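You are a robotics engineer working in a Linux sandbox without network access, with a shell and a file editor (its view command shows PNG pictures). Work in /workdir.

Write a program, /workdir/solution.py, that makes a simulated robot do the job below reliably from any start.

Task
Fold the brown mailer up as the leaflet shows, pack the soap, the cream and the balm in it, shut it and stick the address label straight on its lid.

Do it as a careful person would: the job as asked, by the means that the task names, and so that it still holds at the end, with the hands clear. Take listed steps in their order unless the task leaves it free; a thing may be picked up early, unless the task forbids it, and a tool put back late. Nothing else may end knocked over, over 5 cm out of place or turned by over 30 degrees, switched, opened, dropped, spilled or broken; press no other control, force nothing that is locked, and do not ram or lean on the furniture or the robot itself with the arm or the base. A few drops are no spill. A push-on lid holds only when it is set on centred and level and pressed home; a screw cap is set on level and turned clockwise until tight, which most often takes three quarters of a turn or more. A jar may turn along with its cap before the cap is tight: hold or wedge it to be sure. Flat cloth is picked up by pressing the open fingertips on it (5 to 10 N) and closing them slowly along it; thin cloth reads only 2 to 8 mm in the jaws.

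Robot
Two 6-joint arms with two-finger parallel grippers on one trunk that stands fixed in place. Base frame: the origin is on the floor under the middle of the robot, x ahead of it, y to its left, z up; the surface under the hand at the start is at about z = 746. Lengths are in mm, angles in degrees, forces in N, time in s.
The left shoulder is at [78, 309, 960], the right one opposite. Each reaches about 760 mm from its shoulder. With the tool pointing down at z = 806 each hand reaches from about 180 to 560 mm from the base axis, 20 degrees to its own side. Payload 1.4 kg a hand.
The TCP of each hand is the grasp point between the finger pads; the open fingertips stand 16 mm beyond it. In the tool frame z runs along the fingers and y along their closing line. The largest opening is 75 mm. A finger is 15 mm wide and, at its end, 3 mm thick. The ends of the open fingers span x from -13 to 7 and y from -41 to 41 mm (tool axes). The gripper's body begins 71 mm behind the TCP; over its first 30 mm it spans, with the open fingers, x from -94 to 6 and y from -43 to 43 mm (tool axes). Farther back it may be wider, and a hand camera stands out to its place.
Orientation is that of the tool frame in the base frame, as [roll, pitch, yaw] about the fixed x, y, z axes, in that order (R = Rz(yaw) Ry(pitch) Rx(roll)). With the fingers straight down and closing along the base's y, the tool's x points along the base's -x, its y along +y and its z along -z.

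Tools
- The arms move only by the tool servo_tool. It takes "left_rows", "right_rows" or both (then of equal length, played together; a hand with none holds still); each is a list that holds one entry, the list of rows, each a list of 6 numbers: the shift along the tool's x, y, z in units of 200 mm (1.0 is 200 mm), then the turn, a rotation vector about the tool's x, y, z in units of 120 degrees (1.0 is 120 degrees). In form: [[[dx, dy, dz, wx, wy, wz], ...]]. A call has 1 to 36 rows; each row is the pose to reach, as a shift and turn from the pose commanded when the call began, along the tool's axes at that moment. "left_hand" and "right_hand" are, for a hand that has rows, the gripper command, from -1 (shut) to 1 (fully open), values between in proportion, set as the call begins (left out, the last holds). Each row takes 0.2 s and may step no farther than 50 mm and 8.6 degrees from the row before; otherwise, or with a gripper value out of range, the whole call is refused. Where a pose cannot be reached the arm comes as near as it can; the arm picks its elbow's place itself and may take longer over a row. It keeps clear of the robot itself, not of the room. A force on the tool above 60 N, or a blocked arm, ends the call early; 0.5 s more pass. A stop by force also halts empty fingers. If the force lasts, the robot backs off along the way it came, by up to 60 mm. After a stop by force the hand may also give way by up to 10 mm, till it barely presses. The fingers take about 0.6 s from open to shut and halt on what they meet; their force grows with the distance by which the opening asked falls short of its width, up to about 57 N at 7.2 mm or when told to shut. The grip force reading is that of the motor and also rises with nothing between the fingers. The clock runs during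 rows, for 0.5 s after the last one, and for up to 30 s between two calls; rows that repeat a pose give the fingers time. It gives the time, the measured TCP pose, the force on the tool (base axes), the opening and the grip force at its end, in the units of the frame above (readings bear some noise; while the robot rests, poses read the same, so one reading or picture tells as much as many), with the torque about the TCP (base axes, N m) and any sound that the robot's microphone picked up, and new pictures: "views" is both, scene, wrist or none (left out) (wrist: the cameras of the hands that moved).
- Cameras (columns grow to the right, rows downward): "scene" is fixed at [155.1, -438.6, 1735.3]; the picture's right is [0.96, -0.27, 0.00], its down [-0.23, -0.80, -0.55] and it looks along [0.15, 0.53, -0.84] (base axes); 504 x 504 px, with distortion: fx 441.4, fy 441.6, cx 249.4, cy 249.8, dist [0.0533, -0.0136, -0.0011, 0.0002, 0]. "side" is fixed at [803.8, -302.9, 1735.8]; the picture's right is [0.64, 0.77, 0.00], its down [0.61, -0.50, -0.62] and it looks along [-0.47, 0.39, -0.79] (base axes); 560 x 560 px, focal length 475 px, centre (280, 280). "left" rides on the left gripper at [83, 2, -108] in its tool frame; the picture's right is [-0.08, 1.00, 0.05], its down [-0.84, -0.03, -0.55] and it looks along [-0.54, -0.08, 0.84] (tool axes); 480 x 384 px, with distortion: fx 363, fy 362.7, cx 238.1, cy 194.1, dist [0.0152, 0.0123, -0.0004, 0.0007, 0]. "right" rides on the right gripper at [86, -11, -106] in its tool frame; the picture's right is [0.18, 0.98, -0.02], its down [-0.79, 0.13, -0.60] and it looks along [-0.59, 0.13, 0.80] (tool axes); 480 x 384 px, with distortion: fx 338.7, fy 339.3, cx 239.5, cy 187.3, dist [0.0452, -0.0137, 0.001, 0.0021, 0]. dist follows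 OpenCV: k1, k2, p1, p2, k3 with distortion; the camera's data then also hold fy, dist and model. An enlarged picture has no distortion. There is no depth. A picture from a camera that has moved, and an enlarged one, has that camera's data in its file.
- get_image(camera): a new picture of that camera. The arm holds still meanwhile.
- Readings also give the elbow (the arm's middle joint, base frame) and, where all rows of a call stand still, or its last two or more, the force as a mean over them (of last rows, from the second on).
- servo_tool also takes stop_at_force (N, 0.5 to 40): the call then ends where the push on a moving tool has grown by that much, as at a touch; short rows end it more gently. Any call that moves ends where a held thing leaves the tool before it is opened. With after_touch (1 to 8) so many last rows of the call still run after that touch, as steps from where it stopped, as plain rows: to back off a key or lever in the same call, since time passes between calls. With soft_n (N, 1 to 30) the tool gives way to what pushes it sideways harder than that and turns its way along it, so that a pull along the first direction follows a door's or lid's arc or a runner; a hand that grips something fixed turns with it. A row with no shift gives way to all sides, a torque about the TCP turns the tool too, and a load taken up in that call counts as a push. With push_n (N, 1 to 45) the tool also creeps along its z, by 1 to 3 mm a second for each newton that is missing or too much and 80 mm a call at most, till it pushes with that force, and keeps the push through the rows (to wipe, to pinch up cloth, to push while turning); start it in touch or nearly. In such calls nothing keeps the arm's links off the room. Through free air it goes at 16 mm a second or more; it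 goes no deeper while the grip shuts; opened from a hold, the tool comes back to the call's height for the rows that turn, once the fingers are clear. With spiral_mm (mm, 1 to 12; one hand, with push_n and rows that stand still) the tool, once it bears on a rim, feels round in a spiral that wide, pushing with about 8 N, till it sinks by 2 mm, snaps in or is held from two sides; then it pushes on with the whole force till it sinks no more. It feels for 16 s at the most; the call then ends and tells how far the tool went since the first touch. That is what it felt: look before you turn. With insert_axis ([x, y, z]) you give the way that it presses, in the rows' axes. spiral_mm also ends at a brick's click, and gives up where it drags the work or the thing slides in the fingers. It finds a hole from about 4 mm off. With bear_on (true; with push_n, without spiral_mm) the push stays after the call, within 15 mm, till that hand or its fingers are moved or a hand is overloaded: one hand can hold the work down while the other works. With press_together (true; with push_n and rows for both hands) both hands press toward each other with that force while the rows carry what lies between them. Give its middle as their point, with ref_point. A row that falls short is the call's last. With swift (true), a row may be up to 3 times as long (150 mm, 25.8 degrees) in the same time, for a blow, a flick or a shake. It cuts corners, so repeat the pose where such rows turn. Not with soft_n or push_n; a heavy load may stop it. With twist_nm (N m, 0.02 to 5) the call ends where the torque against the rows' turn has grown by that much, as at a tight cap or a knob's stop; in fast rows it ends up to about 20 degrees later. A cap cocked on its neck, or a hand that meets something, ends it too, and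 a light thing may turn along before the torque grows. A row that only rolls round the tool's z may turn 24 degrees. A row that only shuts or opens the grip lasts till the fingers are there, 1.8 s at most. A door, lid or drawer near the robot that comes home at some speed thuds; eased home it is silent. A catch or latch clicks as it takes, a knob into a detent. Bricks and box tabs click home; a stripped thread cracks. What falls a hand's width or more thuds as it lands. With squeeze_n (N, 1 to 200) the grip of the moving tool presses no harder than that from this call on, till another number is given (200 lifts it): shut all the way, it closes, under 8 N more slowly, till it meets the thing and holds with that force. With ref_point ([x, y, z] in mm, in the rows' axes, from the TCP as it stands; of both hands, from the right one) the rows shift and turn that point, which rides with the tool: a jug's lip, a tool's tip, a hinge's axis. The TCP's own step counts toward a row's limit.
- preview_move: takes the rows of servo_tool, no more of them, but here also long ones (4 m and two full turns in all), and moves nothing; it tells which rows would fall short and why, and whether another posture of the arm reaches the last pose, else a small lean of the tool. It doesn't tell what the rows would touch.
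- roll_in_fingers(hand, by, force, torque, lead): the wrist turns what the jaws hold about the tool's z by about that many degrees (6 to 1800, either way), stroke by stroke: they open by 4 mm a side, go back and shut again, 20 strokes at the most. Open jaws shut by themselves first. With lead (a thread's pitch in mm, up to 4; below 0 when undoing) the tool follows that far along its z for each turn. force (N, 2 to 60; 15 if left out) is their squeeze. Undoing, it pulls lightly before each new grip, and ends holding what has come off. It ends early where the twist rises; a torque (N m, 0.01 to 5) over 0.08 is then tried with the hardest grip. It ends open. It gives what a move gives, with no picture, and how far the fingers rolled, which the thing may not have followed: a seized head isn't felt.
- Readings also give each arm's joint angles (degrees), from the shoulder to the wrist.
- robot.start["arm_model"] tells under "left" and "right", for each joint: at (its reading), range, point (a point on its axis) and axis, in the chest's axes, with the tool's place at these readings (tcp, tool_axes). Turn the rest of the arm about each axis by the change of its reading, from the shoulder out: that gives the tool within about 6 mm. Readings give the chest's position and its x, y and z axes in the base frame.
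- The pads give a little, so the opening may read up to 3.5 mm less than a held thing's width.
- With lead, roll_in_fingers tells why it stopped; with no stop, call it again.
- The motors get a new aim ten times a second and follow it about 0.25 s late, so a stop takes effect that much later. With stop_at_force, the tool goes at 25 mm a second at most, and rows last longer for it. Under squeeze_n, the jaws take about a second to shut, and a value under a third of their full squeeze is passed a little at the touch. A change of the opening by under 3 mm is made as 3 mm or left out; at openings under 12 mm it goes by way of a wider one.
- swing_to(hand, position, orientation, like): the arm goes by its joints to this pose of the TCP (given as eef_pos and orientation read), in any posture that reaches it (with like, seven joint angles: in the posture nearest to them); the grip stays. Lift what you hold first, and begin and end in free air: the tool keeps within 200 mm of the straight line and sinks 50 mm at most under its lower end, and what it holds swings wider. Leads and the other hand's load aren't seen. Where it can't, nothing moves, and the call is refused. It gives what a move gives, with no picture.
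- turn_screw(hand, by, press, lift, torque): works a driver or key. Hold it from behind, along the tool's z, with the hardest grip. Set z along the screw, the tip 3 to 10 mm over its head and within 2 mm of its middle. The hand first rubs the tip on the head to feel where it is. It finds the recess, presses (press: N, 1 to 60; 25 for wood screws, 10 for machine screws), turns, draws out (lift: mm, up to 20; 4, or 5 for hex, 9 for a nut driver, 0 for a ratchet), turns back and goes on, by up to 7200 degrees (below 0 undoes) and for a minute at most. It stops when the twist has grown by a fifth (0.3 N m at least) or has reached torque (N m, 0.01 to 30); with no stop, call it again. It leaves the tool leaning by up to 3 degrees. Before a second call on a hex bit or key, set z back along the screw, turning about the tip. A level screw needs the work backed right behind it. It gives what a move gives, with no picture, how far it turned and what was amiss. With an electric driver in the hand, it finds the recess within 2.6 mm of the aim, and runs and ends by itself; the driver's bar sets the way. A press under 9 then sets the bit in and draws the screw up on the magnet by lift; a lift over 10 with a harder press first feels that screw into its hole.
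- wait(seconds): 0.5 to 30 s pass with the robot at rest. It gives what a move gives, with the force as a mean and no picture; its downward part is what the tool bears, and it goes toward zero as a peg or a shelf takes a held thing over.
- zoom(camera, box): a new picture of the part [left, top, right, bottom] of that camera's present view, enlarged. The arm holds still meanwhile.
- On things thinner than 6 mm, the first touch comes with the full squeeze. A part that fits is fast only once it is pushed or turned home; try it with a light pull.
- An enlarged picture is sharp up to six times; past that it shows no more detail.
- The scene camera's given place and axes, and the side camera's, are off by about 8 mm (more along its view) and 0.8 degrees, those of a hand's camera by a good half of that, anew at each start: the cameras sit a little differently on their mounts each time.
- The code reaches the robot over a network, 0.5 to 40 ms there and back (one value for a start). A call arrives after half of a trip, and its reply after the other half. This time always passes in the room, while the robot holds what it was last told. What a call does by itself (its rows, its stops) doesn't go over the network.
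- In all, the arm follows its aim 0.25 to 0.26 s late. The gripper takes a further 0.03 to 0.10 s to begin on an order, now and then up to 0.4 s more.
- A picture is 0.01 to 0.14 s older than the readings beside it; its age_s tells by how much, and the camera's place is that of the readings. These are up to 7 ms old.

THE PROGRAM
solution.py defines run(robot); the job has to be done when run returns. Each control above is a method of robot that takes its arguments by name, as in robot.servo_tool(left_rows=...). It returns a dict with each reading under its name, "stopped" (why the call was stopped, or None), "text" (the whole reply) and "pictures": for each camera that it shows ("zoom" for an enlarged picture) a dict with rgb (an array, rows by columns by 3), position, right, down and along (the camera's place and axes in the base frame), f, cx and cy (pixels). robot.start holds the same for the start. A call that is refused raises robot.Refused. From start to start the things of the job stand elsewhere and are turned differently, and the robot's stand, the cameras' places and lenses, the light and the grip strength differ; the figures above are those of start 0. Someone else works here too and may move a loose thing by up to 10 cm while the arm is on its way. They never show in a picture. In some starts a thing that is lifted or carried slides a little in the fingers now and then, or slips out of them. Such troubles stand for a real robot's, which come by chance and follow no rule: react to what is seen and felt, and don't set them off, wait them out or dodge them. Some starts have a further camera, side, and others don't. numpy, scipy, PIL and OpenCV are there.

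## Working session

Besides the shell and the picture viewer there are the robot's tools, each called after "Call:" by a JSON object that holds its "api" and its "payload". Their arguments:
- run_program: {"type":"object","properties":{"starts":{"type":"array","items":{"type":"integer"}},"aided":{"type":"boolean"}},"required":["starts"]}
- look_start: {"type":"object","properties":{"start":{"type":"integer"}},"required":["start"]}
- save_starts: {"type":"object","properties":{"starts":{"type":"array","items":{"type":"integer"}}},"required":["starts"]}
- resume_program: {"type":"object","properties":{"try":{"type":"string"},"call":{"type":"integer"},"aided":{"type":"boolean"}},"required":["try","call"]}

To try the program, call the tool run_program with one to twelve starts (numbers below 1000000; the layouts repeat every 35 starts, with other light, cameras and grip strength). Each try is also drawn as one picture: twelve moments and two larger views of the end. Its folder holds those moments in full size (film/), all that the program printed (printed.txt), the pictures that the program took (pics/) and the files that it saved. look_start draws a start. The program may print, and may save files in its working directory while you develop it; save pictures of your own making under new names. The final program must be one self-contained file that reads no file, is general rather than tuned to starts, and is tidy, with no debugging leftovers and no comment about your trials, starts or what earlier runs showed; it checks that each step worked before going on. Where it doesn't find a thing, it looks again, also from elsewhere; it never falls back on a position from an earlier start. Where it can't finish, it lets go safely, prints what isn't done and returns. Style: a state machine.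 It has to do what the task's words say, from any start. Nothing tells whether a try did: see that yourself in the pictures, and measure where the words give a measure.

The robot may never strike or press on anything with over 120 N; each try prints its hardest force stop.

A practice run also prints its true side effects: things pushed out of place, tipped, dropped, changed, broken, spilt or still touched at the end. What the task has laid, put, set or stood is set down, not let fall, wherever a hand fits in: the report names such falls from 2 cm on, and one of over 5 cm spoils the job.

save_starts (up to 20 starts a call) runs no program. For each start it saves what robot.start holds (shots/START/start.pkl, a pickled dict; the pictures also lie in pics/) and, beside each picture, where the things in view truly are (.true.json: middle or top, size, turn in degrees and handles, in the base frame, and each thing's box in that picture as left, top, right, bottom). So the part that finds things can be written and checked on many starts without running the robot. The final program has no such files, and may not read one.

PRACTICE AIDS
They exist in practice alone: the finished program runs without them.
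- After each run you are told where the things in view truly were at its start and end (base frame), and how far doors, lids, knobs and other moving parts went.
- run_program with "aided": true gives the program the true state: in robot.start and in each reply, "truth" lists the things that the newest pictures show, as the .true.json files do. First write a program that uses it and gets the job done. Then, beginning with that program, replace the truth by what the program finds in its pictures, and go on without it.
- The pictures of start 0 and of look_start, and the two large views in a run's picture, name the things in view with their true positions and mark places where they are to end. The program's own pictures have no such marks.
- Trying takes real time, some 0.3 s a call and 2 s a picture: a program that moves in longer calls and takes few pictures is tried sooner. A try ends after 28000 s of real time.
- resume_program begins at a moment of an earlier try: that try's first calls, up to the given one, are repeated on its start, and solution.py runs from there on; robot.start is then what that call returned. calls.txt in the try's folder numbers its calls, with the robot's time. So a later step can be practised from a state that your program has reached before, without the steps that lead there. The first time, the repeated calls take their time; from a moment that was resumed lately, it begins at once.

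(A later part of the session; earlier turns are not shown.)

```bash
cd /workdir && sed -n 1,12p tools/show.py | cut -c1-160 && python3 - <<'E'
import sys; sys.path.insert(0,'/workdir/tools')
from ed import *
sub('/workdir/tools/show.py',"for e in pickle.load(open(run+'/log.pkl','rb')):","import os; sys.path.insert(0,'/workdir/tools'); from logs import load\nfor e in load(os.path.basename(run)):")
between('k_lid','# Angles of tuck and lid','\n\nclass Closer','''# The tuck's angle on its way into the box, and the opening of the fingers that keep it there.
CURLED, GAP = 116, 43
# Angles of the tuck as it is curled, with the fingers' opening.
CURL = ((52, 62), (64, 62), (77, 62), (88, 60), (97, 55), (105, 49), (111, GAP), (CURLED, GAP))
''')
sub('k_lid',"""along=66):
        s = SIGN[hand]
        rim = self.rim(hand + " wing", (LID_AT + along, s * (WING_AT + 26))""","""along=66, out=26):
        s = SIGN[hand]
        rim = self.rim(hand + " wing", (LID_AT + along, s * (WING_AT + out))""")
between('k_lid','    def hold_lid','    def brace','''    def hold_lid(self, hand):
        """Grip the folded wing below the tuck's way, and turn it well in so that it will clear the side wall."""
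        wing = hand + " wing"

        def at(lean, away=0.0):
            return backed(self.on_wing(hand, lean, self.angles[wing], 44, 37), away)

        stages = [(lambda b, k=k: at(b, k), self.shape({"tuck": CURLED}), 26) for k in (0, 50)]
        lean, = self.choose(hand, [(b / 200, (b,)) for b in range(54, 87, 2)], stages, skip=[wing])
        self.take_wing(hand, at(lean))
        self.angles[wing] = max(self.angles[wing], 96)
        self.rig.line(hand, [at(lean)])

''')
between('k_lid','    def shut_lid',None,'''    def corner(self, lid):
        return self.rim("lid", (TUCK_AT, 0), 0, self.shape({"lid": lid}))

    def astride(self, hand, lean, tuck, lid, opening, off=0.0):
        """Tool pose with one fingertip on the lid and the other on the tuck."""
        tilt = min(92 + lid, 112)
        along = min(47, (opening * math.sin(math.radians(tilt)) - 2) / math.sin(math.radians(tuck)))
        tip = polar(along, tuck) + polar(MID + off, tuck - 90) + (0, MID) + polar(opening, -tilt)
        tip += polar(6.2 * math.sin(math.radians(lean)), 90 - tilt)
        return fork(self.corner(lid), SIGN[hand], opening, tilt, -SIGN[hand] * lean, *tip)

    def on_lid(self, hand, lean, lid, tilt, opening):
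        """Tool pose with one fingertip on the lid near its front edge."""
        up, out = polar(6.2 * math.sin(math.radians(lean)), tilt)
        return fork(self.corner(lid), SIGN[hand], opening, tilt, -SIGN[hand] * lean, out - 29, up)

    def shut_lid(self, hand):
        """Two fingertips take the corner between lid and tuck, which curls the tuck in, and swing it into the box.

        The other hand holds the lid back until the tuck is curled, and then stops the box from sliding away.
        The tuck is bent no more than it must be: its spring against the front wall keeps the lid down.
        """
        mate, arm, ahead = other(hand), self.arms[hand], self.place[:3, 0]
        bent, ajar, tucked = self.angles["tuck"], self.angles["lid"], self.tucked_in()
        # What is added to the push and to the pose, in the axes of the lid.
        extra, nudge = np.zeros(3), np.zeros(3)

        def swing(pose, tuck, lid, on_tuck, opening):
            self.angles.update(tuck=tuck, lid=lid)
            axes, stop = self.panel("lid")[:3, :3], self.arms[mate].goal
            on_face = (min(90 + 7 * lid, 220) - on_tuck * (44 + 108 * math.cos(math.radians(tuck)))) / 80 * (lid > ajar)
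            push = on_tuck * self.panel("tuck")[:3, 2] + axes @ (on_face * EZ + extra)
            path = through(arm.goal, [shifted(pose, axes @ nudge)] * 2, 40)
            pushes = np.linspace(arm.push, push, len(path) + 1)[1:]
            self.rig.play({hand: path, mate: [stop]}, {hand: opening},
                          {hand: pushes, mate: [-0.7 * max(p @ ahead, 0) * ahead for p in pushes]})
            self.place = shifted(origin, ((self.arms[mate].tip - apply(stop, TIP)) @ ahead) * ahead)
            lag = (apply(path[-1], TIP) - arm.tip) @ axes
            note(f"swing {tuck:.0f} {lid:.0f} extra {extra} lag {lag} box {gap(origin, self.place)[0]:.1f} w {arm.opening}", tr())  # TRACE
            extra[:] = np.clip(extra + 0.1 * lag, -3, 3)

        def curl(tuck, lid, opening=GAP):
            swing(self.astride(hand, lean, tuck, lid, opening), tuck, lid, min(0.05 * tuck - 1, 4.2), opening)

        def check_curl(lid):
            """Go deeper or less deep over the corner until the tuck is seen to be curled far enough."""
            for _ in range(3):
                seen = self.glance(hand, {"tuck": CURLED, "lid": lid})
                if seen is None or seen.vague().any() or -4 < seen.angles["tuck"] - CURLED < 8:
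                    return
                if seen.angles["tuck"] < 95:
                    break
                nudge[0] += np.clip(0.8 * (seen.angles["tuck"] - CURLED), -7, 7)
                curl(CURLED, lid)
            if seen.angles["tuck"] < 105:
                raise Failure("the tuck has not curled")

        first, last = (bent, ajar, CURL[0][1], 14), (CURLED, 68, GAP)
        lean, = self.choose(hand, [(b / 150, (b,)) for b in range(0, 51, 5)],
                            [(lambda b, k=k: self.astride(hand, b, *k), self.shape({"tuck": k[0], "lid": k[1]}), k[2])
                             for k in (last if tucked else first, last)], False, ["tuck", "lid", "front"])
        if tucked:
            clear, origin = self.brace(mate), self.place
            self.go(hand, shifted(self.on_lid(hand, lean, ajar, 144, GAP), 15 * EZ), GAP)
        else:
            self.hold_lid(mate)
            self.go(hand, self.astride(hand, lean, *first), first[2])
            origin, self.holds[hand] = self.place, "corner"
            for tuck, opening in CURL:
                curl(max(tuck, bent + 4), ajar, opening)
            curl(CURLED, ajar)
            self.free_wing(mate)
            self.place = origin
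            clear = self.brace(mate)
            for lid in (8, 16, 24, 32, 40, 48, 55, 62, 68):
                curl(CURLED, max(lid, ajar))
                if lid in (16, 48):
                    check_curl(max(lid, ajar))
        for lid, tilt, on_tuck, opening in ((70, 127, 2.5, GAP), (73, 144, 0, GAP), (79, 160, 0, GAP), (86, 168, 0, 60)):
            if lid > ajar:
                swing(self.on_lid(hand, lean, lid, tilt, opening), 100, lid, on_tuck, opening)
        for lid, force in ((91, 6), (93, 12)):
            self.shove(hand, [self.on_lid(hand, lean, lid, 172, 60)] * 2, [-force * EZ] * 2, 40, 60)
            st(self, "pressed", hand); note(self.rig.heard, tr("lid", "tuck flap"))  # TRACE
        self.angles.update({"lid": 90, "tuck": 90, "left wing": 90, "right wing": 90})
        self.rig.line(mate, [clear])
        self.rig.call("wait", seconds=15)
        self.holds[hand] = "corner"
        self.release(hand)
        st(self, "off", hand); note(tr("lid", "tuck flap"))  # TRACE
''')
sub('f_moves',"""        elif hold:
""","""        elif hold == "corner":
            self.rig.grip(hand, 75)
            self.rig.line(hand, [backed(self.arms[hand].goal, 65)], 60)
        elif hold:
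""")
between('n_job','    def state_lid','    def state_peel','''    def state_lid(self):
        if self.angles["lid"] + self.angles["back"] > 177:
            return "peel",
        if not self.tucked_in() and (self.angles["lid"] > 14 or steps_between(self.place, self.closing_place(), 22, 6) > 1):
            return "reopen",
        self.visits.pop(("reopen",), None)
        self.make_way("left")
        self.shut_lid("right")
        self.park("left")
        self.look("right", "lid")
        return self.state if self.tucked_in() else ("reopen",)

    def state_reopen(self):
        if self.angles["lid"] > 14:
            shapes = [{"lid": a} for a in np.linspace(0, self.angles["lid"], 4)]
            self.hold("right", -15, [4 - WIDTH], 30, shapes, height=HEIGHT + THICK)
            self.raise_lid("left")
        elif steps_between(self.place, self.closing_place(), 22, 6) > 1:
            self.take_side("left")
            self.carry("left", self.closing_place())
        else:
            return "lid",
        self.let_go()
        return self.state

''')
E
export OMP_NUM_THREADS=1; tools/bm part 089_start197/ck_550.pkl 22 50 | cut -c1-170
```

```text
"""show.py [run] [-c cols] [-s scale] [-n from to] [-k cams]: contact sheet of a run's pictures"""
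import sys,glob,pickle,cv2,numpy as np,argparse
sys.path.insert(0,'/workdir/tools')
from sheet import sheet
p=argparse.ArgumentParser(); p.add_argument('run',nargs='?'); p.add_argument('-c',type=int,default=3); p.add_argument('-s',type=int,default=420); p.add_argument
a=p.parse_args()
run=sorted(glob.glob('/workdir/runs/'+(a.run or '')+'*'))[-1]
ims=[]
for e in pickle.load(open(run+'/log.pkl','rb')):
    for c,pic in e['reply'].get('pictures',{}).items():
        if a.n[0]<=e['n']<=a.n[1] and (not a.k or c in a.k) and (not a.i or e['n'] in a.i):
            im=pic['rgb']; k=a.s/im.shape[1]; im=cv2.resize((255*np.clip(im/np.percentile(im,99.5),0,1)**.75).astype(np.uint8),None,fx=k,fy=k,interpolation=cv2.
[550 0s] == CHECKPOINT lid TRUE 
[551 3s] choose right (45,) [0. 0.]
[551 3s] choose left (74,) [0.4 0.2]
[556 16s] swing 52 5 extra [0. 0. 0.] lag [ 0.  0. -0.] box 0.0 w 62.0 TRUE 
[557 17s] swing 64 5 extra [ 0.  0. -0.] lag [ 0.  0. -0.] box 0.0 w 62.0 TRUE 
[558 19s] swing 77 5 extra [ 0.  0. -0.] lag [ 0.  0. -0.] box 0.0 w 62.0 TRUE 
[559 20s] swing 88 5 extra [ 0.  0. -0.] lag [ 0.  0. -0.] box 0.0 w 60.0 TRUE 
[560 21s] swing 97 5 extra [ 0.  0. -0.] lag [ 0.  0. -0.] box 0.0 w 54.99999999999999 TRUE 
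[561 22s] swing 105 5 extra [ 0.  0. -0.] lag [ 0.  0. -0.] box 0.0 w 49.0 TRUE 
[562 23s] swing 111 5 extra [ 0.  0. -0.] lag [-0.  -0.8 -0.7] box 0.0 w 43.0 TRUE 
[563 24s] swing 116 5 extra [-0.  -0.1 -0.1] lag [-0.1 -0.8 -0.7] box 0.0 w 43.0 TRUE 
[564 24s] swing 116 5 extra [-0.  -0.2 -0.1] lag [-0.1 -0.8 -0.7] box 0.0 w 43.0 TRUE 
[567 31s] plan left ['87/66/180', '74/66/180'] [0.  0.4]
[569 37s] swing 116 8 extra [-0.  -0.2 -0.2] lag [ 0.  0. -0.] box 0.0 w 43.0 TRUE 
[570 38s] swing 116 16 extra [-0.  -0.2 -0.2] lag [ 0.  0. -0.] box 0.0 w 43.0 TRUE 
[573 38s] look [0. 0. 0.] 90%/3  lid 16(99) tuck 116(99)   0s
[573 38s] glance False TRUE 
[574 39s] swing 116 24 extra [-0.  -0.2 -0.2] lag [ 0.  0. -0.] box 0.0 w 43.0 TRUE 
[575 40s] swing 116 32 extra [-0.  -0.2 -0.2] lag [ 0.  0. -0.] box 0.0 w 43.0 TRUE 
[576 41s] swing 116 40 extra [-0.  -0.2 -0.2] lag [ 0.  0. -0.] box 0.0 w 43.0 TRUE 
[577 42s] swing 116 48 extra [-0.  -0.2 -0.2] lag [ 0.  0. -0.] box 0.0 w 43.0 TRUE 
[580 42s] look [0. 0. 0.] 90%/3  lid 48(99) tuck 116(99)   0s
[580 42s] glance False TRUE 
[581 44s] swing 116 55 extra [-0.  -0.2 -0.2] lag [ 0.  0. -0.] box 0.0 w 43.0 TRUE 
[582 45s] swing 116 62 extra [-0.  -0.2 -0.2] lag [ 0.  0. -0.] box 0.0 w 43.0 TRUE 
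[583 46s] swing 116 68 extra [-0.  -0.2 -0.2] lag [ 0. -0. -0.] box 0.0 w 43.0 TRUE 
[584 47s] swing 100 70 extra [-0.  -0.2 -0.2] lag [-0.  0. -0.] box 0.0 w 43.0 TRUE 
[585 48s] swing 100 73 extra [-0.  -0.2 -0.2] lag [-0.  0. -0.] box 0.0 w 43.0 TRUE 
[586 49s] swing 100 79 extra [-0.  -0.2 -0.2] lag [-0.  0. -0.] box 0.0 w 43.0 TRUE 
[587 50s] swing 100 86 extra [-0.  -0.2 -0.2] lag [-0.  0. -0.] box 0.0 w 60.0 TRUE 
[588 51s]  TRUE 
[589 52s]  TRUE 
[593 56s] TRUE 
[598 63s] look [0. 0. 0.] 90%/3  lid 90(99) tuck 90(99)   0s
[598 63s] == CHECKPOINT peel TRUE 
[598 63s] wall 2 cpu 2 mem 195
```

```bash
cd /workdir && python3 - <<'E'
import sys; sys.path.insert(0,'/workdir/tools')
from ed import *
sub('f_moves',"""            self.rig.grip(hand, 75)
""","""            self.rig.press(hand, np.zeros(3), 2)
            self.rig.grip(hand, 75)
""")
E
ls runs | tail -16 | tr '\n' ' '; python3 tools/build.py exp/part.py runs/082_start190/ck_438.pkl
```

```text
085_start189 086_start189 087_start188 088_start190 089_start196 089_start197 089_start198 089_start199 089_start200 089_start201 089_start202 089_start203 089_start204 089_start205 089_start206 089_start207 
```

Call:
{"api": "resume_program", "payload": {"try": "082_start190", "call": 438, "aided": true}}

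```text
start 190: the program ran to its end; ended at 1091 s after 103 calls; force stops 0; side effects: none; picture: runs/090_start190/film.png
truly, at the start (base frame, mm): brown mailer middle [475.0, 45.0, 758.0], turned -72.0 degrees; soap middle [484.0, 372.0, 772.0], turned 83.0 degrees; brown mailer inside top [479.0, 46.0, 759.0], turned -72.0 degrees; cream middle [558.0, 443.0, 771.0], turned -29.0 degrees; balm middle [610.0, 507.0, 771.0], turned -12.0 degrees; address label middle [454.0, -439.0, 832.0], turned -91.0 degrees; brown mailer front wall middle [392.0, 18.0, 758.0], turned to 0.0 degrees (shut 90.0, open 0.0); brown mailer right front ear middle [429.0, -96.0, 758.0], turned to -0.0 degrees (shut 90.0, open 0.0); brown mailer left front ear middle [356.0, 133.0, 758.0], turned to -0.0 degrees (shut 90.0, open 0.0); brown mailer right outer wall middle [515.0, -79.0, 758.0], turned to -0.0 degrees (shut 90.0, open 0.0); brown mailer right wall top middle [526.0, -112.0, 758.0], turned to 0.0 degrees (shut 90.0, open 0.0); brown mailer left outer wall middle [436.0, 169.0, 758.0], turned to -0.0 degrees (shut 90.0, open 0.0); brown mailer right inner wall middle [536.0, -145.0, 758.0], turned to 0.0 degrees (shut 90.0, open 0.0); brown mailer left wall top middle [425.0, 202.0, 758.0], turned to 0.0 degrees (shut 90.0, open 0.0); brown mailer back wall middle [559.0, 72.0, 758.0], turned to -0.0 degrees (shut 90.0, open 0.0); brown mailer left inner wall middle [415.0, 235.0, 758.0], turned to 0.0 degrees (shut 90.0, open 0.0)
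truly, at the end (base frame, mm): brown mailer middle [395.0, 37.0, 758.0], turned -92.0 degrees; soap middle [390.0, 36.0, 787.0], turned -93.0 degrees; brown mailer inside top [399.0, 37.0, 759.0], turned -92.0 degrees; cream middle [416.0, 32.0, 768.0], turned -96.0 degrees; balm middle [376.0, 37.0, 768.0], turned -94.0 degrees; address label middle [454.0, -439.0, 832.0], turned -91.0 degrees; brown mailer left wall top middle [398.0, 132.0, 821.0], turned to 81.4 degrees (shut 90.0, open 0.0); brown mailer left lid wing middle [395.0, 124.0, 804.0], turned to 91.4 degrees (shut 90.0, open 0.0); brown mailer left front ear middle [366.0, 133.0, 788.0], turned to 89.7 degrees (shut 90.0, open 0.0); brown mailer lid middle [396.0, 37.0, 828.0], turned to 82.2 degrees (shut 90.0, open 0.0); brown mailer left inner wall middle [398.0, 129.0, 791.0], turned to 97.9 degrees (shut 90.0, open 0.0); brown mailer left outer wall middle [398.0, 136.0, 790.0], turned to 89.6 degrees (shut 90.0, open 0.0); brown mailer tuck flap middle [342.0, 39.0, 806.0], turned to 96.5 degrees (shut 90.0, open 0.0); brown mailer left back ear middle [429.0, 131.0, 788.0], turned to 89.7 degrees (shut 90.0, open 0.0); brown mailer front wall middle [338.0, 39.0, 789.0], turned to 89.4 degrees (shut 90.0, open 0.0); brown mailer back wall middle [451.0, 36.0, 790.0], turned to 90.9 degrees (shut 90.0, open 0.0)
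truly, parts that move: brown mailer front wall turns from 90 (shut) to 0 (open) degrees: 0 at the start, 0 to 147.4 on the way, 89.4 at the end; brown mailer right front ear turns from 90 (shut) to 0 (open) degrees: -0 at the start, -24 to 164.3 on the way, 89.5 at the end; brown mailer left front ear turns from 90 (shut) to 0 (open) degrees: -0 at the start, -24 to 165.7 on the way, 89.7 at the end; brown mailer right outer wall turns from 90 (shut) to 0 (open) degrees: -0 at the start, -2 to 90.6 on the way, 89.6 at the end; brown mailer right wall top turns from 90 (shut) to 0 (open) degrees: 0 at the start, -0.3 to 98.7 on the way, 81.4 at the end; brown mailer left outer wall turns from 90 (shut) to 0 (open) degrees: -0 at the start, -0 to 90.6 on the way, 89.6 at the end; brown mailer right inner wall turns from 90 (shut) to 0 (open) degrees: 0 at the start, 0 to 107.2 on the way, 97.8 at the end; brown mailer left wall top turns from 90 (shut) to 0 (open) degrees: 0 at the start, 0 to 98.7 on the way, 81.4 at the end
lid: a move of the right hand ended early
lid: a move of the right hand ended early
```

```bash
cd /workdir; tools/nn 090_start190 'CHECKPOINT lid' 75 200
```

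```text
438 == lid 
441 wing gripped l at [17.9 85.9 107.2] err [0.2 0.2 0.3] F [-0.9 0.3 0.6] w 2.1 Lback ear=90 Lfront ear=90 Linner=98 Llid wing=92 Louter=90 Ltop=81 back=91 box[403, 41, 758] yaw0 front=90 tuck flap=4
444 swing 52 2 extra [0. 0. 0.] lag [-0.3 -1.7 1.6] box 0.2 w 61.6 Llid wing=98 Rlid wing=91 box[401, 44, 758] yaw-2 tuck flap=54
445 swing 64 2 extra [-0. -0.2 0.2] lag [0.2 -0.2 1.8] box 0.2 w 61.6 box[400, 44, 758] yaw-2 tuck flap=67
446 swing 77 2 extra [-0. -0.2 0.3] lag [-0.8 0.3 -0.9] box 0.2 w 61.7 tuck flap=79
447 swing 88 2 extra [-0.1 -0.2 0.3] lag [1.9 1.6 -2.4] box 0.2 w 61.7 tuck flap=93
448 swing 97 2 extra [0.1 0. 0.] lag [1.3 1.4 -2.3] box 0.2 w 54.7 tuck flap=101
449 swing 105 2 extra [0.2 0.1 -0.2] lag [0.2 0.3 -0.5] box 0.2 w 48.9 tuck flap=109
450 swing 111 2 extra [0.3 0.2 -0.3] lag [1.1 -0.5 -0.4] box 0.1 w 42.8 box[401, 44, 758] yaw-2 lid=2 tuck flap=116
451 swing 116 2 extra [0.4 0.1 -0.3] lag [-2.9 -1.3 0.6] box 0.6 w 43.0 box[402, 44, 758] yaw-1
452 swing 116 2 extra [0.1 -0. -0.2] lag [-3.1 -1.7 0.] box 0.1 w 43.0 
454 wing free l at [-29.4 77.8 117.8] err [1.5 -0. 0.7] F [1.7 -1.6 -2.3] w 26.0 Llid wing=92 box[409, 44, 758] yaw-1 lid=4 tuck flap=113
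457 swing 116 8 extra [-0.2 -0.2 -0.2] lag [4.1 1.2 2.] box 0.8 w 43.0 Rback ear=90 box[405, 40, 758] yaw-1 lid=6 tuck flap=124
458 swing 116 16 extra [0.2 -0. -0.] lag [0.6 0.9 5.9] box 0.1 w 43.1 box[404, 40, 758] yaw-1 lid=9
461 look [0.4 -1.7 -0.9] 67%/3 lid 11(18) tuck 121(12) 1s
461 glance False lid=9 tuck flap=124
462 swing 116 24 extra [0.2 0. 0.5] lag [0.7 -0.6 6.8] box 0.3 w 43.0 box[400, 41, 758] yaw-1 lid=14 tuck flap=127
463 swing 116 32 extra [0.3 -0. 1.2] lag [0.4 -0.9 6.5] box 0.3 w 43.1 Rtop=81 box[400, 42, 758] yaw-1 lid=22
464 swing 116 40 extra [0.3 -0.1 1.9] lag [0.9 -0.9 5.3] box 0.3 w 43.3 lid=31
465 swing 116 48 extra [0.4 -0.2 2.4] lag [1.2 -0.9 4.] box -0.0 w 43.3 lid=40
468 look [-3.5 -0. -1.1] 69%/3 lid 40(21) tuck 118(7) WRONG tuck 118/127 2s
468 glance True lid=40 tuck flap=127
469 swing 116 55 extra [0.5 -0.3 2.8] lag [1.7 -0.5 0.4] box -1.2 w 43.4 box[400, 41, 758] yaw-1 lid=51 tuck flap=125
470 swing 116 62 extra [0.7 -0.3 2.8] lag [2.5 4.6 -6.1] box -1.0 w 43.4 box[401, 36, 758] yaw-1 lid=65 tuck flap=121
471 !! {'stopped': 'stopped in row 3 (right hand): the held thing left the tool; the commanded pose is now the measured one'}
472 swing 116 68 extra [1. 0.1 2.2] lag [0.7 2.1 -2.2] box -1.5 w 43.1 Rfront ear=90 box[402, 38, 758] yaw-2 lid=68 tuck flap=118
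473 swing 100 70 extra [1. 0.3 2.] lag [1.3 3.3 -7.3] box -1.0 w 43.3 box[400, 36, 758] yaw-1 lid=74 tuck flap=105
474 swing 100 73 extra [1.2 0.7 1.3] lag [-10.3 5.2 -21.3] box 0.4 w 42.8 Rinner=98 box[393, 35, 758] yaw-2 lid=86 tuck flap=93
475 swing 100 79 extra [0.1 1.2 -0.9] lag [-6.6 -0.1 -10.7] box 0.5 w 42.8 box[395, 36, 758] yaw-2
476 swing 100 86 extra [-0.5 1.2 -1.9] lag [2.6 -3.8 0.1] box -1.3 w 59.9 box[400, 37, 758] yaw-3
477 pressed r at [-51.2 -0.4 62.5] err [2. -0.4 -1.6] F [0. -0.7 5.6] w 59.9 box[401, 38, 758] yaw-3 lid=91 tuck flap=88
477 lid=91 tuck flap=88
478 pressed r at [-50. 1.1 58.] err [3.2 1.1 -2.3] F [-1.5 -0.7 13.4] w 60.1 
478 lid=91 tuck flap=88
483 off r at [-62.8 -47.8 101.7] err [-0.8 -1.8 -3.7] F [1.5 1.2 -0.3] w 74.9 tuck flap=97
483 tuck flap=97
488 look [-0.2 -3.6 -3.] 71%/3 UNSOUND lid 81(62) tuck 88(7) Lwing 69(1) WRONG tuck 88/97 6s
493 swing 100 86 extra [0. 0. 0.] lag [-0.9 2.2 -4.9] box -1.0 w 59.6 box[400, 37, 758] yaw-3 tuck flap=88
494 pressed r at [-52.7 -3.4 57.7] err [1.2 -3.4 0.6] F [1.3 1.9 8.3] w 59.6 
494 lid=92 tuck flap=88
495 pressed r at [-53.2 -3.7 55.1] err [0.5 -3.7 1.7] F [0. 2.5 13.4] w 59.6 
495 lid=92 tuck flap=88
500 !! {'right hand out of reach, approached as far as the arm can': 'row 4 (row 4: the arm would meet the other arm; short by 13.0 mm and 0.0 degrees)'}
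502 !! {'right hand out of reach, approached as far as the arm can': 'row 1 (row 1: the arm would meet the other arm; short by 19.0 mm and 2.0 degrees)'}
503 FAILURE a move of the right hand ended early ['state_lid', 'shut_lid', 'release', 'line', 'play']
510 == lid box[397, 38, 758] yaw-2
514 look [-3. -0.4 1.3] 71%/3 UNSOUND lid 82(74) Lwing 93(2) Rwing 111(2) WRONG Rwing 111/91 WRONG tuck 88/97 7s
519 swing 100 86 extra [0. 0. 0.] lag [1. 1.1 -3.1] box -1.9 w 60.3 box[395, 36, 758] yaw-2
520 pressed r at [-51.1 -1.1 58.1] err [2.9 -1.1 1.2] F [1.5 1.6 6.] w 60.3 
520 lid=92 tuck flap=88
521 pressed r at [-49.9 -2.3 55.1] err [3.8 -2.3 2.] F [-0.5 1.5 13.4] w 60.5 
521 lid=92 tuck flap=88
526 !! {'right hand out of reach, approached as far as the arm can': 'row 3 (row 3: the arm would meet the other arm; short by 13.0 mm and 0.0 degrees)'}
528 !! {'right hand out of reach, approached as far as the arm can': 'row 1 (row 1: the arm would meet the other arm; short by 15.0 mm and 1.0 degrees)'}
529 FAILURE a move of the right hand ended early ['state_lid', 'shut_lid', 'release', 'line', 'play']
537 == lid box[395, 37, 758] yaw-2
541 look [-0.2 -0.9 0.] 72%/3 lid 89(63) Lwing 115(1) Rwing 90(2) WRONG Lwing 115/91 WRONG lid 89/82 WRONG tuck 86/96 2s
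541 == peel lid=82 tuck flap=96
541 wall 298 cpu 24 mem 412
```

```bash
cd /workdir && grep -h -B1 -A1 "wing free l" runs/089_start{197,204,201,206}/notes.txt | grep -A2 "swing 98" | grep -v "^--" | sed 's/  */ /g' | cut -c1-210; python3 tools/calls.py 090_start190 452 457 right | cut -c1-220
```

```text
[559 1044s] swing 98 5 [-1.3 0.2 -0.5] 0.0 r at [ 22.5 -0.6 159.4] err [-8.2 -0.6 -7.2] F [-0.8 0. 2.2] w 58.80 TRUE tuck flap=102
[561 1046s] wing free l at [-21.8 86.1 107.8] err [0.1 0.9 0.3] F [ 1.5 -1.4 -0.3] w 26.00 TRUE box[426, 33, 753] yaw1 tilt0 lid=10 tuck flap=96
[562 1051s] plan left ['87/66/180', '74/66/180'] [0. 0.4]
[620 1163s] swing 98 0 [-1.1 0.5 1. ] -0.6 r at [ 38.5 -1.2 171.5] err [ 2.3 -1.2 0.8] F [ 1.1 -0.4 2.1] w 61.30 TRUE box[416, 44, 753] yaw-1 tilt0 tuck flap=100
[622 1166s] wing free l at [-16.4 90.2 114.8] err [ 0.7 -0.1 1. ] F [ 1.4 0.1 -1. ] w 26.00 TRUE box[434, 41, 753] yaw-4 tilt0 lid=18 tuck flap=77
[623 1170s] plan left ['87/66/180', '74/66/180'] [0. 0.4]
[705 1321s] swing 98 0 [-0.9 0.5 1. ] -1.1 r at [ 38.7 -2. 167.7] err [-0.1 -2. -3.3] F [0.7 0.7 1.2] w 61.60 TRUE tuck flap=105
[707 1323s] wing free l at [-15.4 92.8 114.4] err [-0.7 0.5 1.7] F [ 3.1 0.3 -2. ] w 26.00 TRUE box[437, 27, 753] yaw-3 tilt0 lid=18 tuck flap=80
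[708 1327s] plan left ['87/66/180', '74/66/180'] [0.1 0.4]
[452 892s] swing 98 2 [-1.2 0.2 -0.3] -0.2 r at [ 42.6 -0.5 170.4] err [ 4.3 -0.5 0.5] F [2.7 0.4 3.5] w 58.70 TRUE box[405, 32, 749] yaw1 tilt0 tuck flap=103
[454 894s] wing free l at [-19.1 88.2 109.7] err [-0.5 1.6 0. ] F [ 1.2 -1.2 -3.9] w 26.20 TRUE lid=6 tuck flap=98
[455 899s] plan left ['74/66/162', '74/66/162'] [0. 0.4]
[513 1021s] swing 98 0 [-1.4 0.5 0.8] -0.5 r at [ 45.3 -0.5 171.3] err [ 4.7 -0.5 0.6] F [0.9 0.3 2.2] w 58.70 TRUE box[404, 42, 749] yaw-2 tilt0 tuck flap=104
[515 1023s] wing free l at [-16.8 88.1 114. ] err [-1.1 0.2 0.2] F [ 2.1 -0.5 -4. ] w 26.20 TRUE lid=3 tuck flap=100
[516 1027s] plan left ['83/55/180', '74/66/180'] [0. 0.4]
[494 940s] swing 98 2 [-2. 0.1 0.7] -2.8 r at [ 43.2 0.5 167.6] err [ 4. 0.5 -1.4] F [-4.2 -3. 1.5] w 59.20 TRUE tuck flap=99
[496 942s] wing free l at [-18. 79.7 110.1] err [-2.7 -3.4 0.6] F [ 1.1 -0.3 -2.6] w 25.90 TRUE lid=5 tuck flap=92
[497 946s] plan left ['87/66/180', '74/66/180'] [0. 0.4]
[541 1030s] swing 98 4 [-1.6 0.6 -0.2] -0.8 r at [ 42.9 -1.4 165.7] err [ 6.8 -1.4 -1.1] F [-3. -2.4 3. ] w 61.70 TRUE tuck flap=105
[543 1032s] wing free l at [-18.4 93. 106.9] err [ 0. 1.3 -0.1] F [ 1.1 -0.3 -1.3] w 26.20 TRUE lid=8 tuck flap=99
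[543 1032s] search left 3 [ 7.5 12. ] [11 0]
452 servo r at [ 33   2 159] goal [ 33   0 156] w 43.0 g 1 F [-2 -2  4] -88/46/-91   
453 servo r at [ 35   1 159] goal [ 33   0 156] w 43.0 g 0 F [-2  0  4] -89/45/-91 Llid wing=92 box[409, 44, 758] yaw-1 tilt0 lid=4 tuck flap=113  
454 servo r at [ 35   1 159] goal [ 33   0 156] w 43.0 g 1 F [-2  0  4] -89/45/-91   
455 servo r at [ 35   1 159] goal [ 33   0 156] w 42.8 g 0 F [-2  0  4] -89/45/-91 Rback ear=90 Rinner=98 Rtop=81 box[410, 44, 758] yaw-1 tilt0  
456 servo r at [ 36   1 158] goal [ 33   0 156] w 43.0 g 2 F [-1  0  4] -89/45/-91 box[409, 42, 758] yaw-2 tilt0 tuck flap=116  
457 servo r at [ 27  -1 148] goal [ 24   0 152] w 43.0 g 1 F [0 0 3] -88/45/-91 box[405, 40, 758] yaw-1 tilt0 lid=6 tuck flap=124  
```

```bash
cd /workdir
python3 - <<'E'
import sys; sys.path.insert(0,'/workdir/tools')
from ed import *
between('k_lid',"# The tuck's angle on its way",'\n\nclass Closer','''# The opening of the fingers that keep the tuck curled on its way into the box.
GAP = 45
# Angles of the tuck as it is curled, with the fingers' opening; then of the tuck and the lid as they swing.
CURL = ((52, 62), (64, 62), (77, 62), (88, 58), (97, 52), (104, GAP), (106, GAP))
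SWING = ((104, -8), (104, 0), (104, 8), (104, 16), (105, 24), (107, 32), (109, 40), (111, 48), (112, 55), (112, 62), (111, 68))
''')
sub('k_lid','self.shape({"tuck": CURLED}), 26)','self.shape({"tuck": 114}), 26)')
between('k_lid','        def check_curl','        for lid, force in','''        def check_curl(tuck, lid):
            """Go deeper or less deep over the corner until the tuck is seen to have about this angle."""
            for _ in range(4):
                seen = self.glance(hand, {"tuck": tuck, "lid": lid})
                miss = 0 if seen is None or seen.margins["tuck"] < 5 else seen.angles["tuck"] - tuck
                if -3 < miss < 6 or miss < -18:
                    break
                nudge[0] += np.clip(0.8 * miss, -6, 6)
                curl(tuck, lid)
            if miss < -7:
                raise Failure("the tuck has not curled")

        first, last = (bent, ajar, CURL[0][1], 14), (*SWING[-1], GAP)
        lean, = self.choose(hand, [(b / 150, (b,)) for b in range(0, 56, 5)],
                            [(lambda b, k=k: self.astride(hand, b, *k), self.shape({"tuck": k[0], "lid": k[1]}), k[2])
                             for k in (last if tucked else first, last)], False, ["tuck", "lid", "front"])
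        if tucked:
            clear, origin = self.brace(mate), self.place
            self.go(hand, shifted(self.on_lid(hand, lean, ajar, 144, GAP), 15 * EZ), GAP)
        else:
            self.hold_lid(mate)
            self.go(hand, self.astride(hand, lean, *first), first[2])
            origin, self.holds[hand] = self.place, "corner"
            for tuck, opening in CURL:
                curl(max(tuck, bent + 4), ajar, opening)
            self.free_wing(mate)
            self.place = origin = (self.glance(hand, {"tuck": 102, "lid": ajar + 4}) or self).place
            clear = self.brace(mate)
            for tuck, lid in (step for step in SWING if step[1] > ajar + 4):
                curl(tuck, lid)
                if lid in (24, 48):
                    check_curl(tuck, lid)
        for lid, tilt, on_tuck, opening in ((70, 127, 2.5, GAP), (73, 144, 0, GAP), (79, 160, 0, GAP), (86, 168, 0, 62)):
            extra *= 0.4
            if lid > ajar:
                swing(self.on_lid(hand, lean, lid, tilt, opening), 100, lid, on_tuck, opening)
''')
between('k_lid','        for lid, force in',None,'''        for lid, force in ((91, 6), (93, 12)):
            self.shove(hand, [self.on_lid(hand, lean, lid, 172, 66)] * 2, [-force * EZ] * 2, 40, 66)
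            st(self, "pressed", hand); note(self.rig.heard, tr("lid", "tuck flap"))  # TRACE
        self.angles.update({"lid": 90, "tuck": 90, "left wing": 91, "right wing": 91})
        self.holds.pop(hand, None)
        self.rig.line(mate, [clear])
        self.rig.call("wait", seconds=15)
        self.lift_off(hand, 70)
        st(self, "off", hand); note(tr("lid", "tuck flap"))  # TRACE
''')
sub('k_lid','tilt = min(92 + lid, 112)','tilt = np.clip(92 + lid, 90, 112)')
sub('k_lid','on_face = (min(90 + 7 * lid, 220) - on_tuck * (44 + 108 * math.cos(math.radians(tuck)))) / 80 * (lid > ajar)',
 'crease = np.interp(lid, (0, 18, 50, 70), (90, 220, 220, 150))\n            on_face = (crease - on_tuck * (44 + 108 * math.cos(math.radians(tuck)))) / 80 * (lid > ajar)')
sub('k_lid','min(0.05 * tuck - 1, 4.2), opening)','min(0.05 * tuck - 1, 3.9), opening)')
sub('k_lid','np.linspace(self.angles["lid"], -22, 6)','np.linspace(self.angles["lid"], -34, 7)')
sub('k_lid','[-0.4 * i * self.panel','[-0.35 * i * self.panel')
E
cat tools/vis.py | cut -c1-220; grep -n "class Estimate" -A130 src/b_fit.py
```

```text
"""offline check of the vision look: vis.py RUN [indices] [-d]"""
import sys; sys.path.insert(0,'/workdir/tools')
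from looks import *
short=lambda n:n.replace('left ','L').replace('right ','R').replace(' ear','E')
def mask_arms(job,view,cam):
    for h,arm in job.arms.items():
        if h==cam: continue
        c,r,_=body_spheres(arm,arm.pose,arm.opening)
        z=apply(inv(view.pose),c)[:,2]
        for p,rr,d in zip(view.project(c,view.pose),r,z):
            if d>rr+10: cv2.circle(view.free,(int(p[0]),int(p[1])),int((rr+3+20*(rr>35))*view.f[0]/d),0,-1)
def sightings(k,cams=None):
    out={}
    for c,v in views_of(k).items():
        if c in HANDS and c!=k['hand'] or cams and c not in HANDS and c not in cams: continue
        mask_arms(k['job'],v,c); out[c]=Sighting(v,2.0 if c in HANDS else 1.0)
    return out
def overlay(est,name='/workdir/view/a.png',size=520,plain=False):
    folds,places=est.split(est.x); ims=[]
    for s,p in zip(est.sightings,places):
        pts,px,ac,half,w=(a[0] for a in s.trace(p,folds[None],panel_poses(folds)[None])); e=s.evidence(px,ac,half)
        H,W=s.view.free.shape; lo=np.clip(px.min(0)-8,0,(W-40,H-40)).astype(int); hi=np.clip(px.max(0)+8,lo+30,(W,H)).astype(int)
        im=(s.view.rgb*(0.6+0.4*s.view.free[...,None])).astype(np.uint8)[lo[1]:hi[1],lo[0]:hi[0]]; k=size/max(im.shape[:2]); im=cv2.resize(im,None,fx=k,fy=k,interpolation=cv2.INTER_CUBIC)
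        for q,ee,ww,hh in zip(px,e,w,half):
            if ww>0.05 and not plain: cv2.circle(im,tuple(int(v) for v in ((q-lo+0.5)*k-0.5)*4),4,((0,255,0) if hh else (0,160,255)) if ee>0.45 else (255,0,0),-1,cv2.LINE_AA,2)
        ims.append(im)
    if name: sheet(ims,len(ims),name)
    return ims
def doubts_of(k):
    if 'doubts' in k: return dict(k['doubts'])
    a=k['prior']; d=dict.fromkeys(NAMES,5.0)
    for n in k['panels']:
        d[n]=40
        if 'inner' in n: d[n]=5; d[n.replace('inner','top')]=d[n.replace('inner','outer')]=40
    if a['bottom']==0: d['bottom']=0
    for s in HANDS:
        if a[s+' inner']>60:
            for n in ('outer','top','inner','front ear','back ear'): d[s+' '+n]=1.5
    if a['right inner']>60: d['front']=d['back']=1.5
    if k['extra'][3][0]=='ear': d['%s %s ear'%k['extra'][3][1:]]=45
    return d
def report(k,est,t=0):
    e=gap(k['place'],est.place)[[0,1,5]]; A=est.angles
    bad=' '.join('%s %d/%d'%(short(n),A[n],a) for n,a in k['seen'].items() if abs(A[n]-a)>3.5)
    ch=' '.join('%s %d>%d'%(short(n),k['prior'][n],A[n]) for n in NAMES if n not in k['seen'] and abs(A[n]-k['prior'][n])>5)
    return '%s %s %s | %s | %s | %s %.1fs'%(' '.join(k['extra'][3]) if k['extra'] else k['n'],e,' '.join('%d:%d'%(100*a,b) for a,b in [(a/(b+1),b) for a,b in est.agreement().sum(2).T]),bad,ch,' '.join('%d'%est.margins.ge
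if __name__=='__main__':
    K=looks(sys.argv[1]); idx=[int(a) for a in sys.argv[2:] if a.isdigit()] or range(len(K)); ims=[]
    for i in idx:
        k=K[i]; t=time.process_time()
        est=Estimate(k['guess'],k['prior'],doubts_of(k),list(sightings(k,['scene'] if '-s' in sys.argv else None).values())).fit()
        print(i,report(k,est,time.process_time()-t))
        if '-d' in sys.argv: ims+=overlay(est,None)
    if ims: sheet(ims,len(est.sightings),'/workdir/view/a.png')
142:class Estimate:
143-    """The mailer's place and folds as several pictures show them. doubts: how far off (degrees) each fold may be."""
144-
145-    def __init__(self, place, angles, doubts, sightings):
146-        self.base, self.sightings = place, sightings
147-        self.expected, self.doubts = (np.array([d[n] for n in NAMES], float) for d in (angles, doubts))
148-        self.x = np.r_[np.zeros(3), self.expected, np.zeros(6 * len(sightings))]
149-        self.margins, self.sound = dict.fromkeys(NAMES, np.inf), False
150-
151-    def split(self, x):
152-        """The folds, and the mailer's place as each camera has it."""
153-        place = self.base @ placed(*x[:3])
154-        return x[3:3 + len(NAMES)], [nudge(place, d) for d in x[3 + len(NAMES):].reshape(-1, 6)]
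155-
156-    @property
157-    def place(self):
158-        return self.base @ placed(*self.x[:3])
159-
160-    @property
161-    def angles(self):
162-        """The folds, with no panel below the table and a flat blank quite flat."""
163-        folds = self.split(self.x)[0].copy()
164-        if np.abs(mark_heights(panel_poses(folds)) - MID).max() < 5:
165-            folds[:] = 0
166-        for i in np.repeat(np.arange(len(NAMES)), 6):
167-            folds[i] += mark_heights(panel_poses(folds))[MARK_PANEL == i].min() < MID - 0.6
168-        return dict(zip(NAMES, map(float, folds)))
169-
170-    def seek_place(self, reach, step, turn, turn_step):
171-        shifts, turns = np.arange(-reach, reach + 0.1, step), np.arange(-turn, turn + 0.1, turn_step)
172-        moves = np.stack(np.meshgrid(shifts, shifts, turns), -1)
173-        scores = [s.rate_places(self.place, self.split(self.x)[0], moves.reshape(-1, 3)).reshape(moves.shape[:3])
174-                  for s in self.sightings]
175-        total = sum(s + ndimage.maximum_filter(s, 3) for s in scores) / 2 - 30 * ((moves / (reach, reach, turn)) ** 2).sum(-1)
176-        self.base = self.place @ placed(*moves.reshape(-1, 3)[total.argmax()])
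177-        self.x[:3] = 0
178-        return self
179-
180-    def seek_fold(self, i):
181-        folds, places = self.split(self.x)
182-        tries = self.expected[i] + np.arange(-160, 161, 2.0)
183-        tries = tries[(np.abs(tries - self.expected[i]) <= 3 * self.doubts[i]) & (tries > -60) & (tries < (125 if i else 45))]
184-        shapes = np.tile(folds, (len(tries), 1))
185-        shapes[:, i] = tries
186-        poses = np.array([panel_poses(s) for s in shapes])
187-        lowest = mark_heights(poses)[:, MARK_PANEL == i].min(1)
188-        tries, shapes, poses = (part[lowest >= min(-5, lowest.max())] for part in (tries, shapes, poses))
189-        score = sum(s.rate_shapes(p, shapes, poses) for s, p in zip(self.sightings, places))
190-        score = score[:, i] + np.maximum(np.delete(score, i, 1), -3).sum(1)
191-        score -= 3 * np.log1p(((tries - self.expected[i]) / min(self.doubts[i], 10)) ** 2)
192-        best = self.x[3 + i] = tries[score.argmax()]
193-        self.margins[NAMES[i]] = score.max() - score[np.abs(tries - best) > 9].max(initial=score.min())
194-        self.curves = {**getattr(self, "curves", {}), NAMES[i]: (tries, score)}  # TRACE
195-
196-    def polish(self, spreads):
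197-        offsets = np.arange(-8, 8.1, 0.5)
198-
199-        def measure(x, spread):
200-            folds, places = self.split(x)
201-            poses = panel_poses(folds)
202-            matches, weights = [], []
203-            for sighting, place in zip(self.sightings, places):
204-                traced = sighting.trace(place, folds[None], poses[None])
205-                points, px, across, half, weight = (part[traced[-1] > 0] for part in traced)
206-                owners = MARK_PANEL[traced[-1][0] > 0]
207-                shown = sighting.evidence(px[:, None] + offsets[:, None] * across[:, None], across[:, None], half[:, None])
208-                offset, height = peaks(offsets, ndimage.gaussian_filter1d(shown, 1.5, axis=1), spread)
209-                local = ((points - poses[owners, :3, 3])[:, None] @ poses[owners, :3, :3])[:, 0]
210-                matches.append((sighting.view, owners, local, across, px + offset[:, None] * across))
211-                weights.append(0.3 * weight * height ** 2 * (np.abs(offset) < 2 * spread))
212-
213-            def residual(y):
214-                folds, places = self.split(y)
215-                t = panel_poses(folds)
216-                return np.concatenate([
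217-                    ((view.project((t[owners, :3, :3] @ local[..., None])[..., 0] + t[owners, :3, 3], inv(place) @ view.pose)
218-                      - found) * across).sum(1) for (view, owners, local, across, found), place in zip(matches, places)])
219-
220-            return residual, np.concatenate(weights)
221-
222-        sigma = np.r_[30, 30, 10, self.doubts + 0.01, np.ravel([s.doubt * vec(1, 1, 1, 0.4, 0.4, 0.3) for s in self.sightings])]
223-        mean = np.r_[self.x[:3], self.expected, np.zeros(6 * len(self.sightings))]
224-        self.x = refine(self.x, sigma, measure, spreads, mean)[0]
225-
226-    def agreement(self):
227-        """Per picture and panel, the weight of the edges that show where they should, and that of all that should."""
228-        folds, places = self.split(self.x)
229-        sums = []
230-        for sighting, place in zip(self.sightings, places):
231-            _, px, across, half, weight = sighting.trace(place, folds[None], panel_poses(folds)[None])
232-            sums.append([np.bincount(MARK_PANEL, w[0]) for w in (weight * sighting.evidence(px, across, half), weight)])
233-        return np.swapaxes(sums, 0, 1)
234-
235-    def share(self):
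236-        shown, due = self.agreement()
237-        return shown.sum() / (due.sum() + 30)
238-
239-    def merit(self):
240-        shown, due = self.agreement()
241-        return (shown - CHANCE * due).sum()
242-
243-    def vague(self):
244-        """The folds that were sought far and wide, and that the pictures do not settle."""
245-        return (np.array(list(self.margins.values())) < 10) & (self.doubts > 10)
246-
247-    def fit(self):
248-        """Fit the place, then each fold. Where a panel does not show as it should, its folds are sought afresh."""
249-        self.seek_place(16, 2, 6, 1)
250-        self.polish((3, 2))
251-        unsure = self.doubts > 2
252-        for attempt in range(3 * (self.share() > 0.33)):
253-            for i in np.flatnonzero(unsure):
254-                self.seek_fold(i)
255-            self.polish((3, 2, 1.5))
256-            shown, due = self.agreement().sum(1)
257-            amiss = shown < 0.55 * due - 2
258-            for i in range(len(NAMES) - 1, 1, -1):
259-                amiss[NAMES.index(PANELS[NAMES[i]].parent)] |= amiss[i]
260-            amiss &= self.doubts > 2
261-            self.doubts[amiss], self.sound = 40, not amiss.any()
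262-            unsure = amiss | self.vague()
263-            if self.sound and (attempt or not unsure.any()):
264-                break
265-        return self
```

```bash
cd /workdir && export OMP_NUM_THREADS=1; cat tools/looks.py | cut -c1-200 | head -30; python3 tools/vis.py 090_start190 3 4 -d 2>&1 | cut -c1-200
```

```text
"""logged looks: prior angles, truth and pictures"""
import sys; sys.path.insert(0,'/workdir/tools')
from data import *
def truth_angles(e):
    DEV['truth']=e['reply'].get('truth'); return true_angles()
def looks(run):
    L=load(run); job=job_of(run,1 if len(glob.glob(f'/workdir/runs/{run}/ck_*'))>1 else 0); out=[]
    for i,e in enumerate(L):
        if 'look2' in e:
            k=e['look2']; out.append(dict(k,n=e['n'],extra=(0,0,0,k['state']),job=job,run=run,es=[x for x in L[max(0,i-60):i+1] if x['n']>=k['first'] and x['reply'].get('pictures')]))
            if k['place'] is None: out[-1]['place']=(k['got'] or [k['guess']])[0]
        if 'look' not in e: continue
        prior,seen,p,first,hand,panels=e['look']
        es=[x for x in L[max(0,i-20):i+1] if x['n']>=first and x['reply'].get('pictures')]
        out.append(dict(n=e['n'],prior={**dict.fromkeys(PANELS,0.),**prior},seen=seen,place=p,guess=es[0]['place'],hand=hand,panels=panels,es=es,extra=e.get('extra'),job=job,run=run))
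    return out
def views_of(k):
    vs={}
    for e in k['es']:
        c,v=view_of(k['job'],e); vs[c]=v
    return vs
Traceback (most recent call last):
  File "/workdir/tools/vis.py", line 52, in <module>
    print(i,report(k,est,time.process_time()-t))
            ~~~~~~^^^^^^^^^^^^^^^^^^^^^^^^^^^^^
  File "/workdir/tools/vis.py", line 46, in report
    return '%s %s %s | %s | %s | %s %.1fs'%(' '.join(k['extra'][3]) if k['extra'] else k['n'],e,' '.join('%d:%d'%(100*a,b) for a,b in [(a/(b+1),b) for a,b in est.agreement().sum(2).T]),bad,ch,' '.join
                                                                                                                                                                                                ~~~~~~~~
  File "/workdir/tools/vis.py", line 46, in <genexpr>
    return '%s %s %s | %s | %s | %s %.1fs'%(' '.join(k['extra'][3]) if k['extra'] else k['n'],e,' '.join('%d:%d'%(100*a,b) for a,b in [(a/(b+1),b) for a,b in est.agreement().sum(2).T]),bad,ch,' '.join
                                                                                                                                                                                                        
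OverflowError: cannot convert float infinity to integer
```

View /workdir/view/a.png

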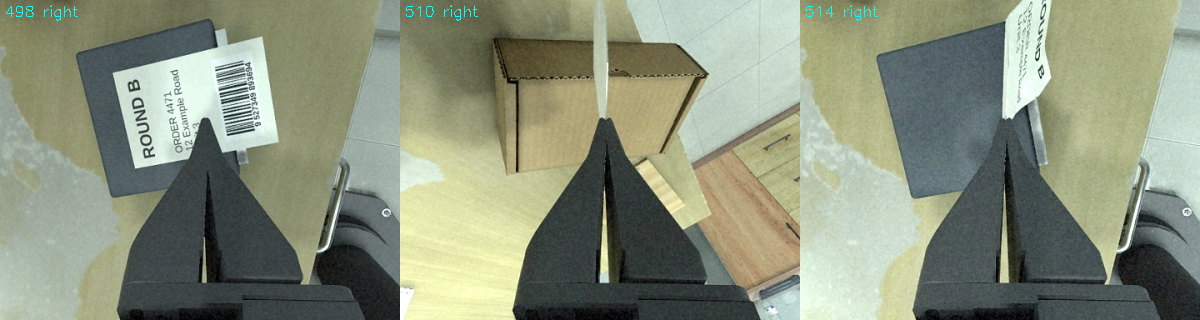

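```bash
cd /workdir && export OMP_NUM_THREADS=1; sed -i "s/' '.join('%d'%est.margins/' '.join('%.0f'%est.margins/" tools/vis.py; python3 tools/vis.py 090_start190 3 4 -d 2>&1 | cut -c1-200
```

```text
3 lid [ 0.2 -0.5  0.6] 76:439 78:92 67:354 | Rtop 91/81 Rwing 110/91 Rinner 89/97 tuck 88/96 |  | inf 74 3.4s
4 lid [ 0.  -0.3  0.6] 75:474 77:313 68:269 | Ltop 89/81 Lwing 115/91 lid 89/82 Linner 90/97 tuck 85/96 |  | inf 63 2.1s
```

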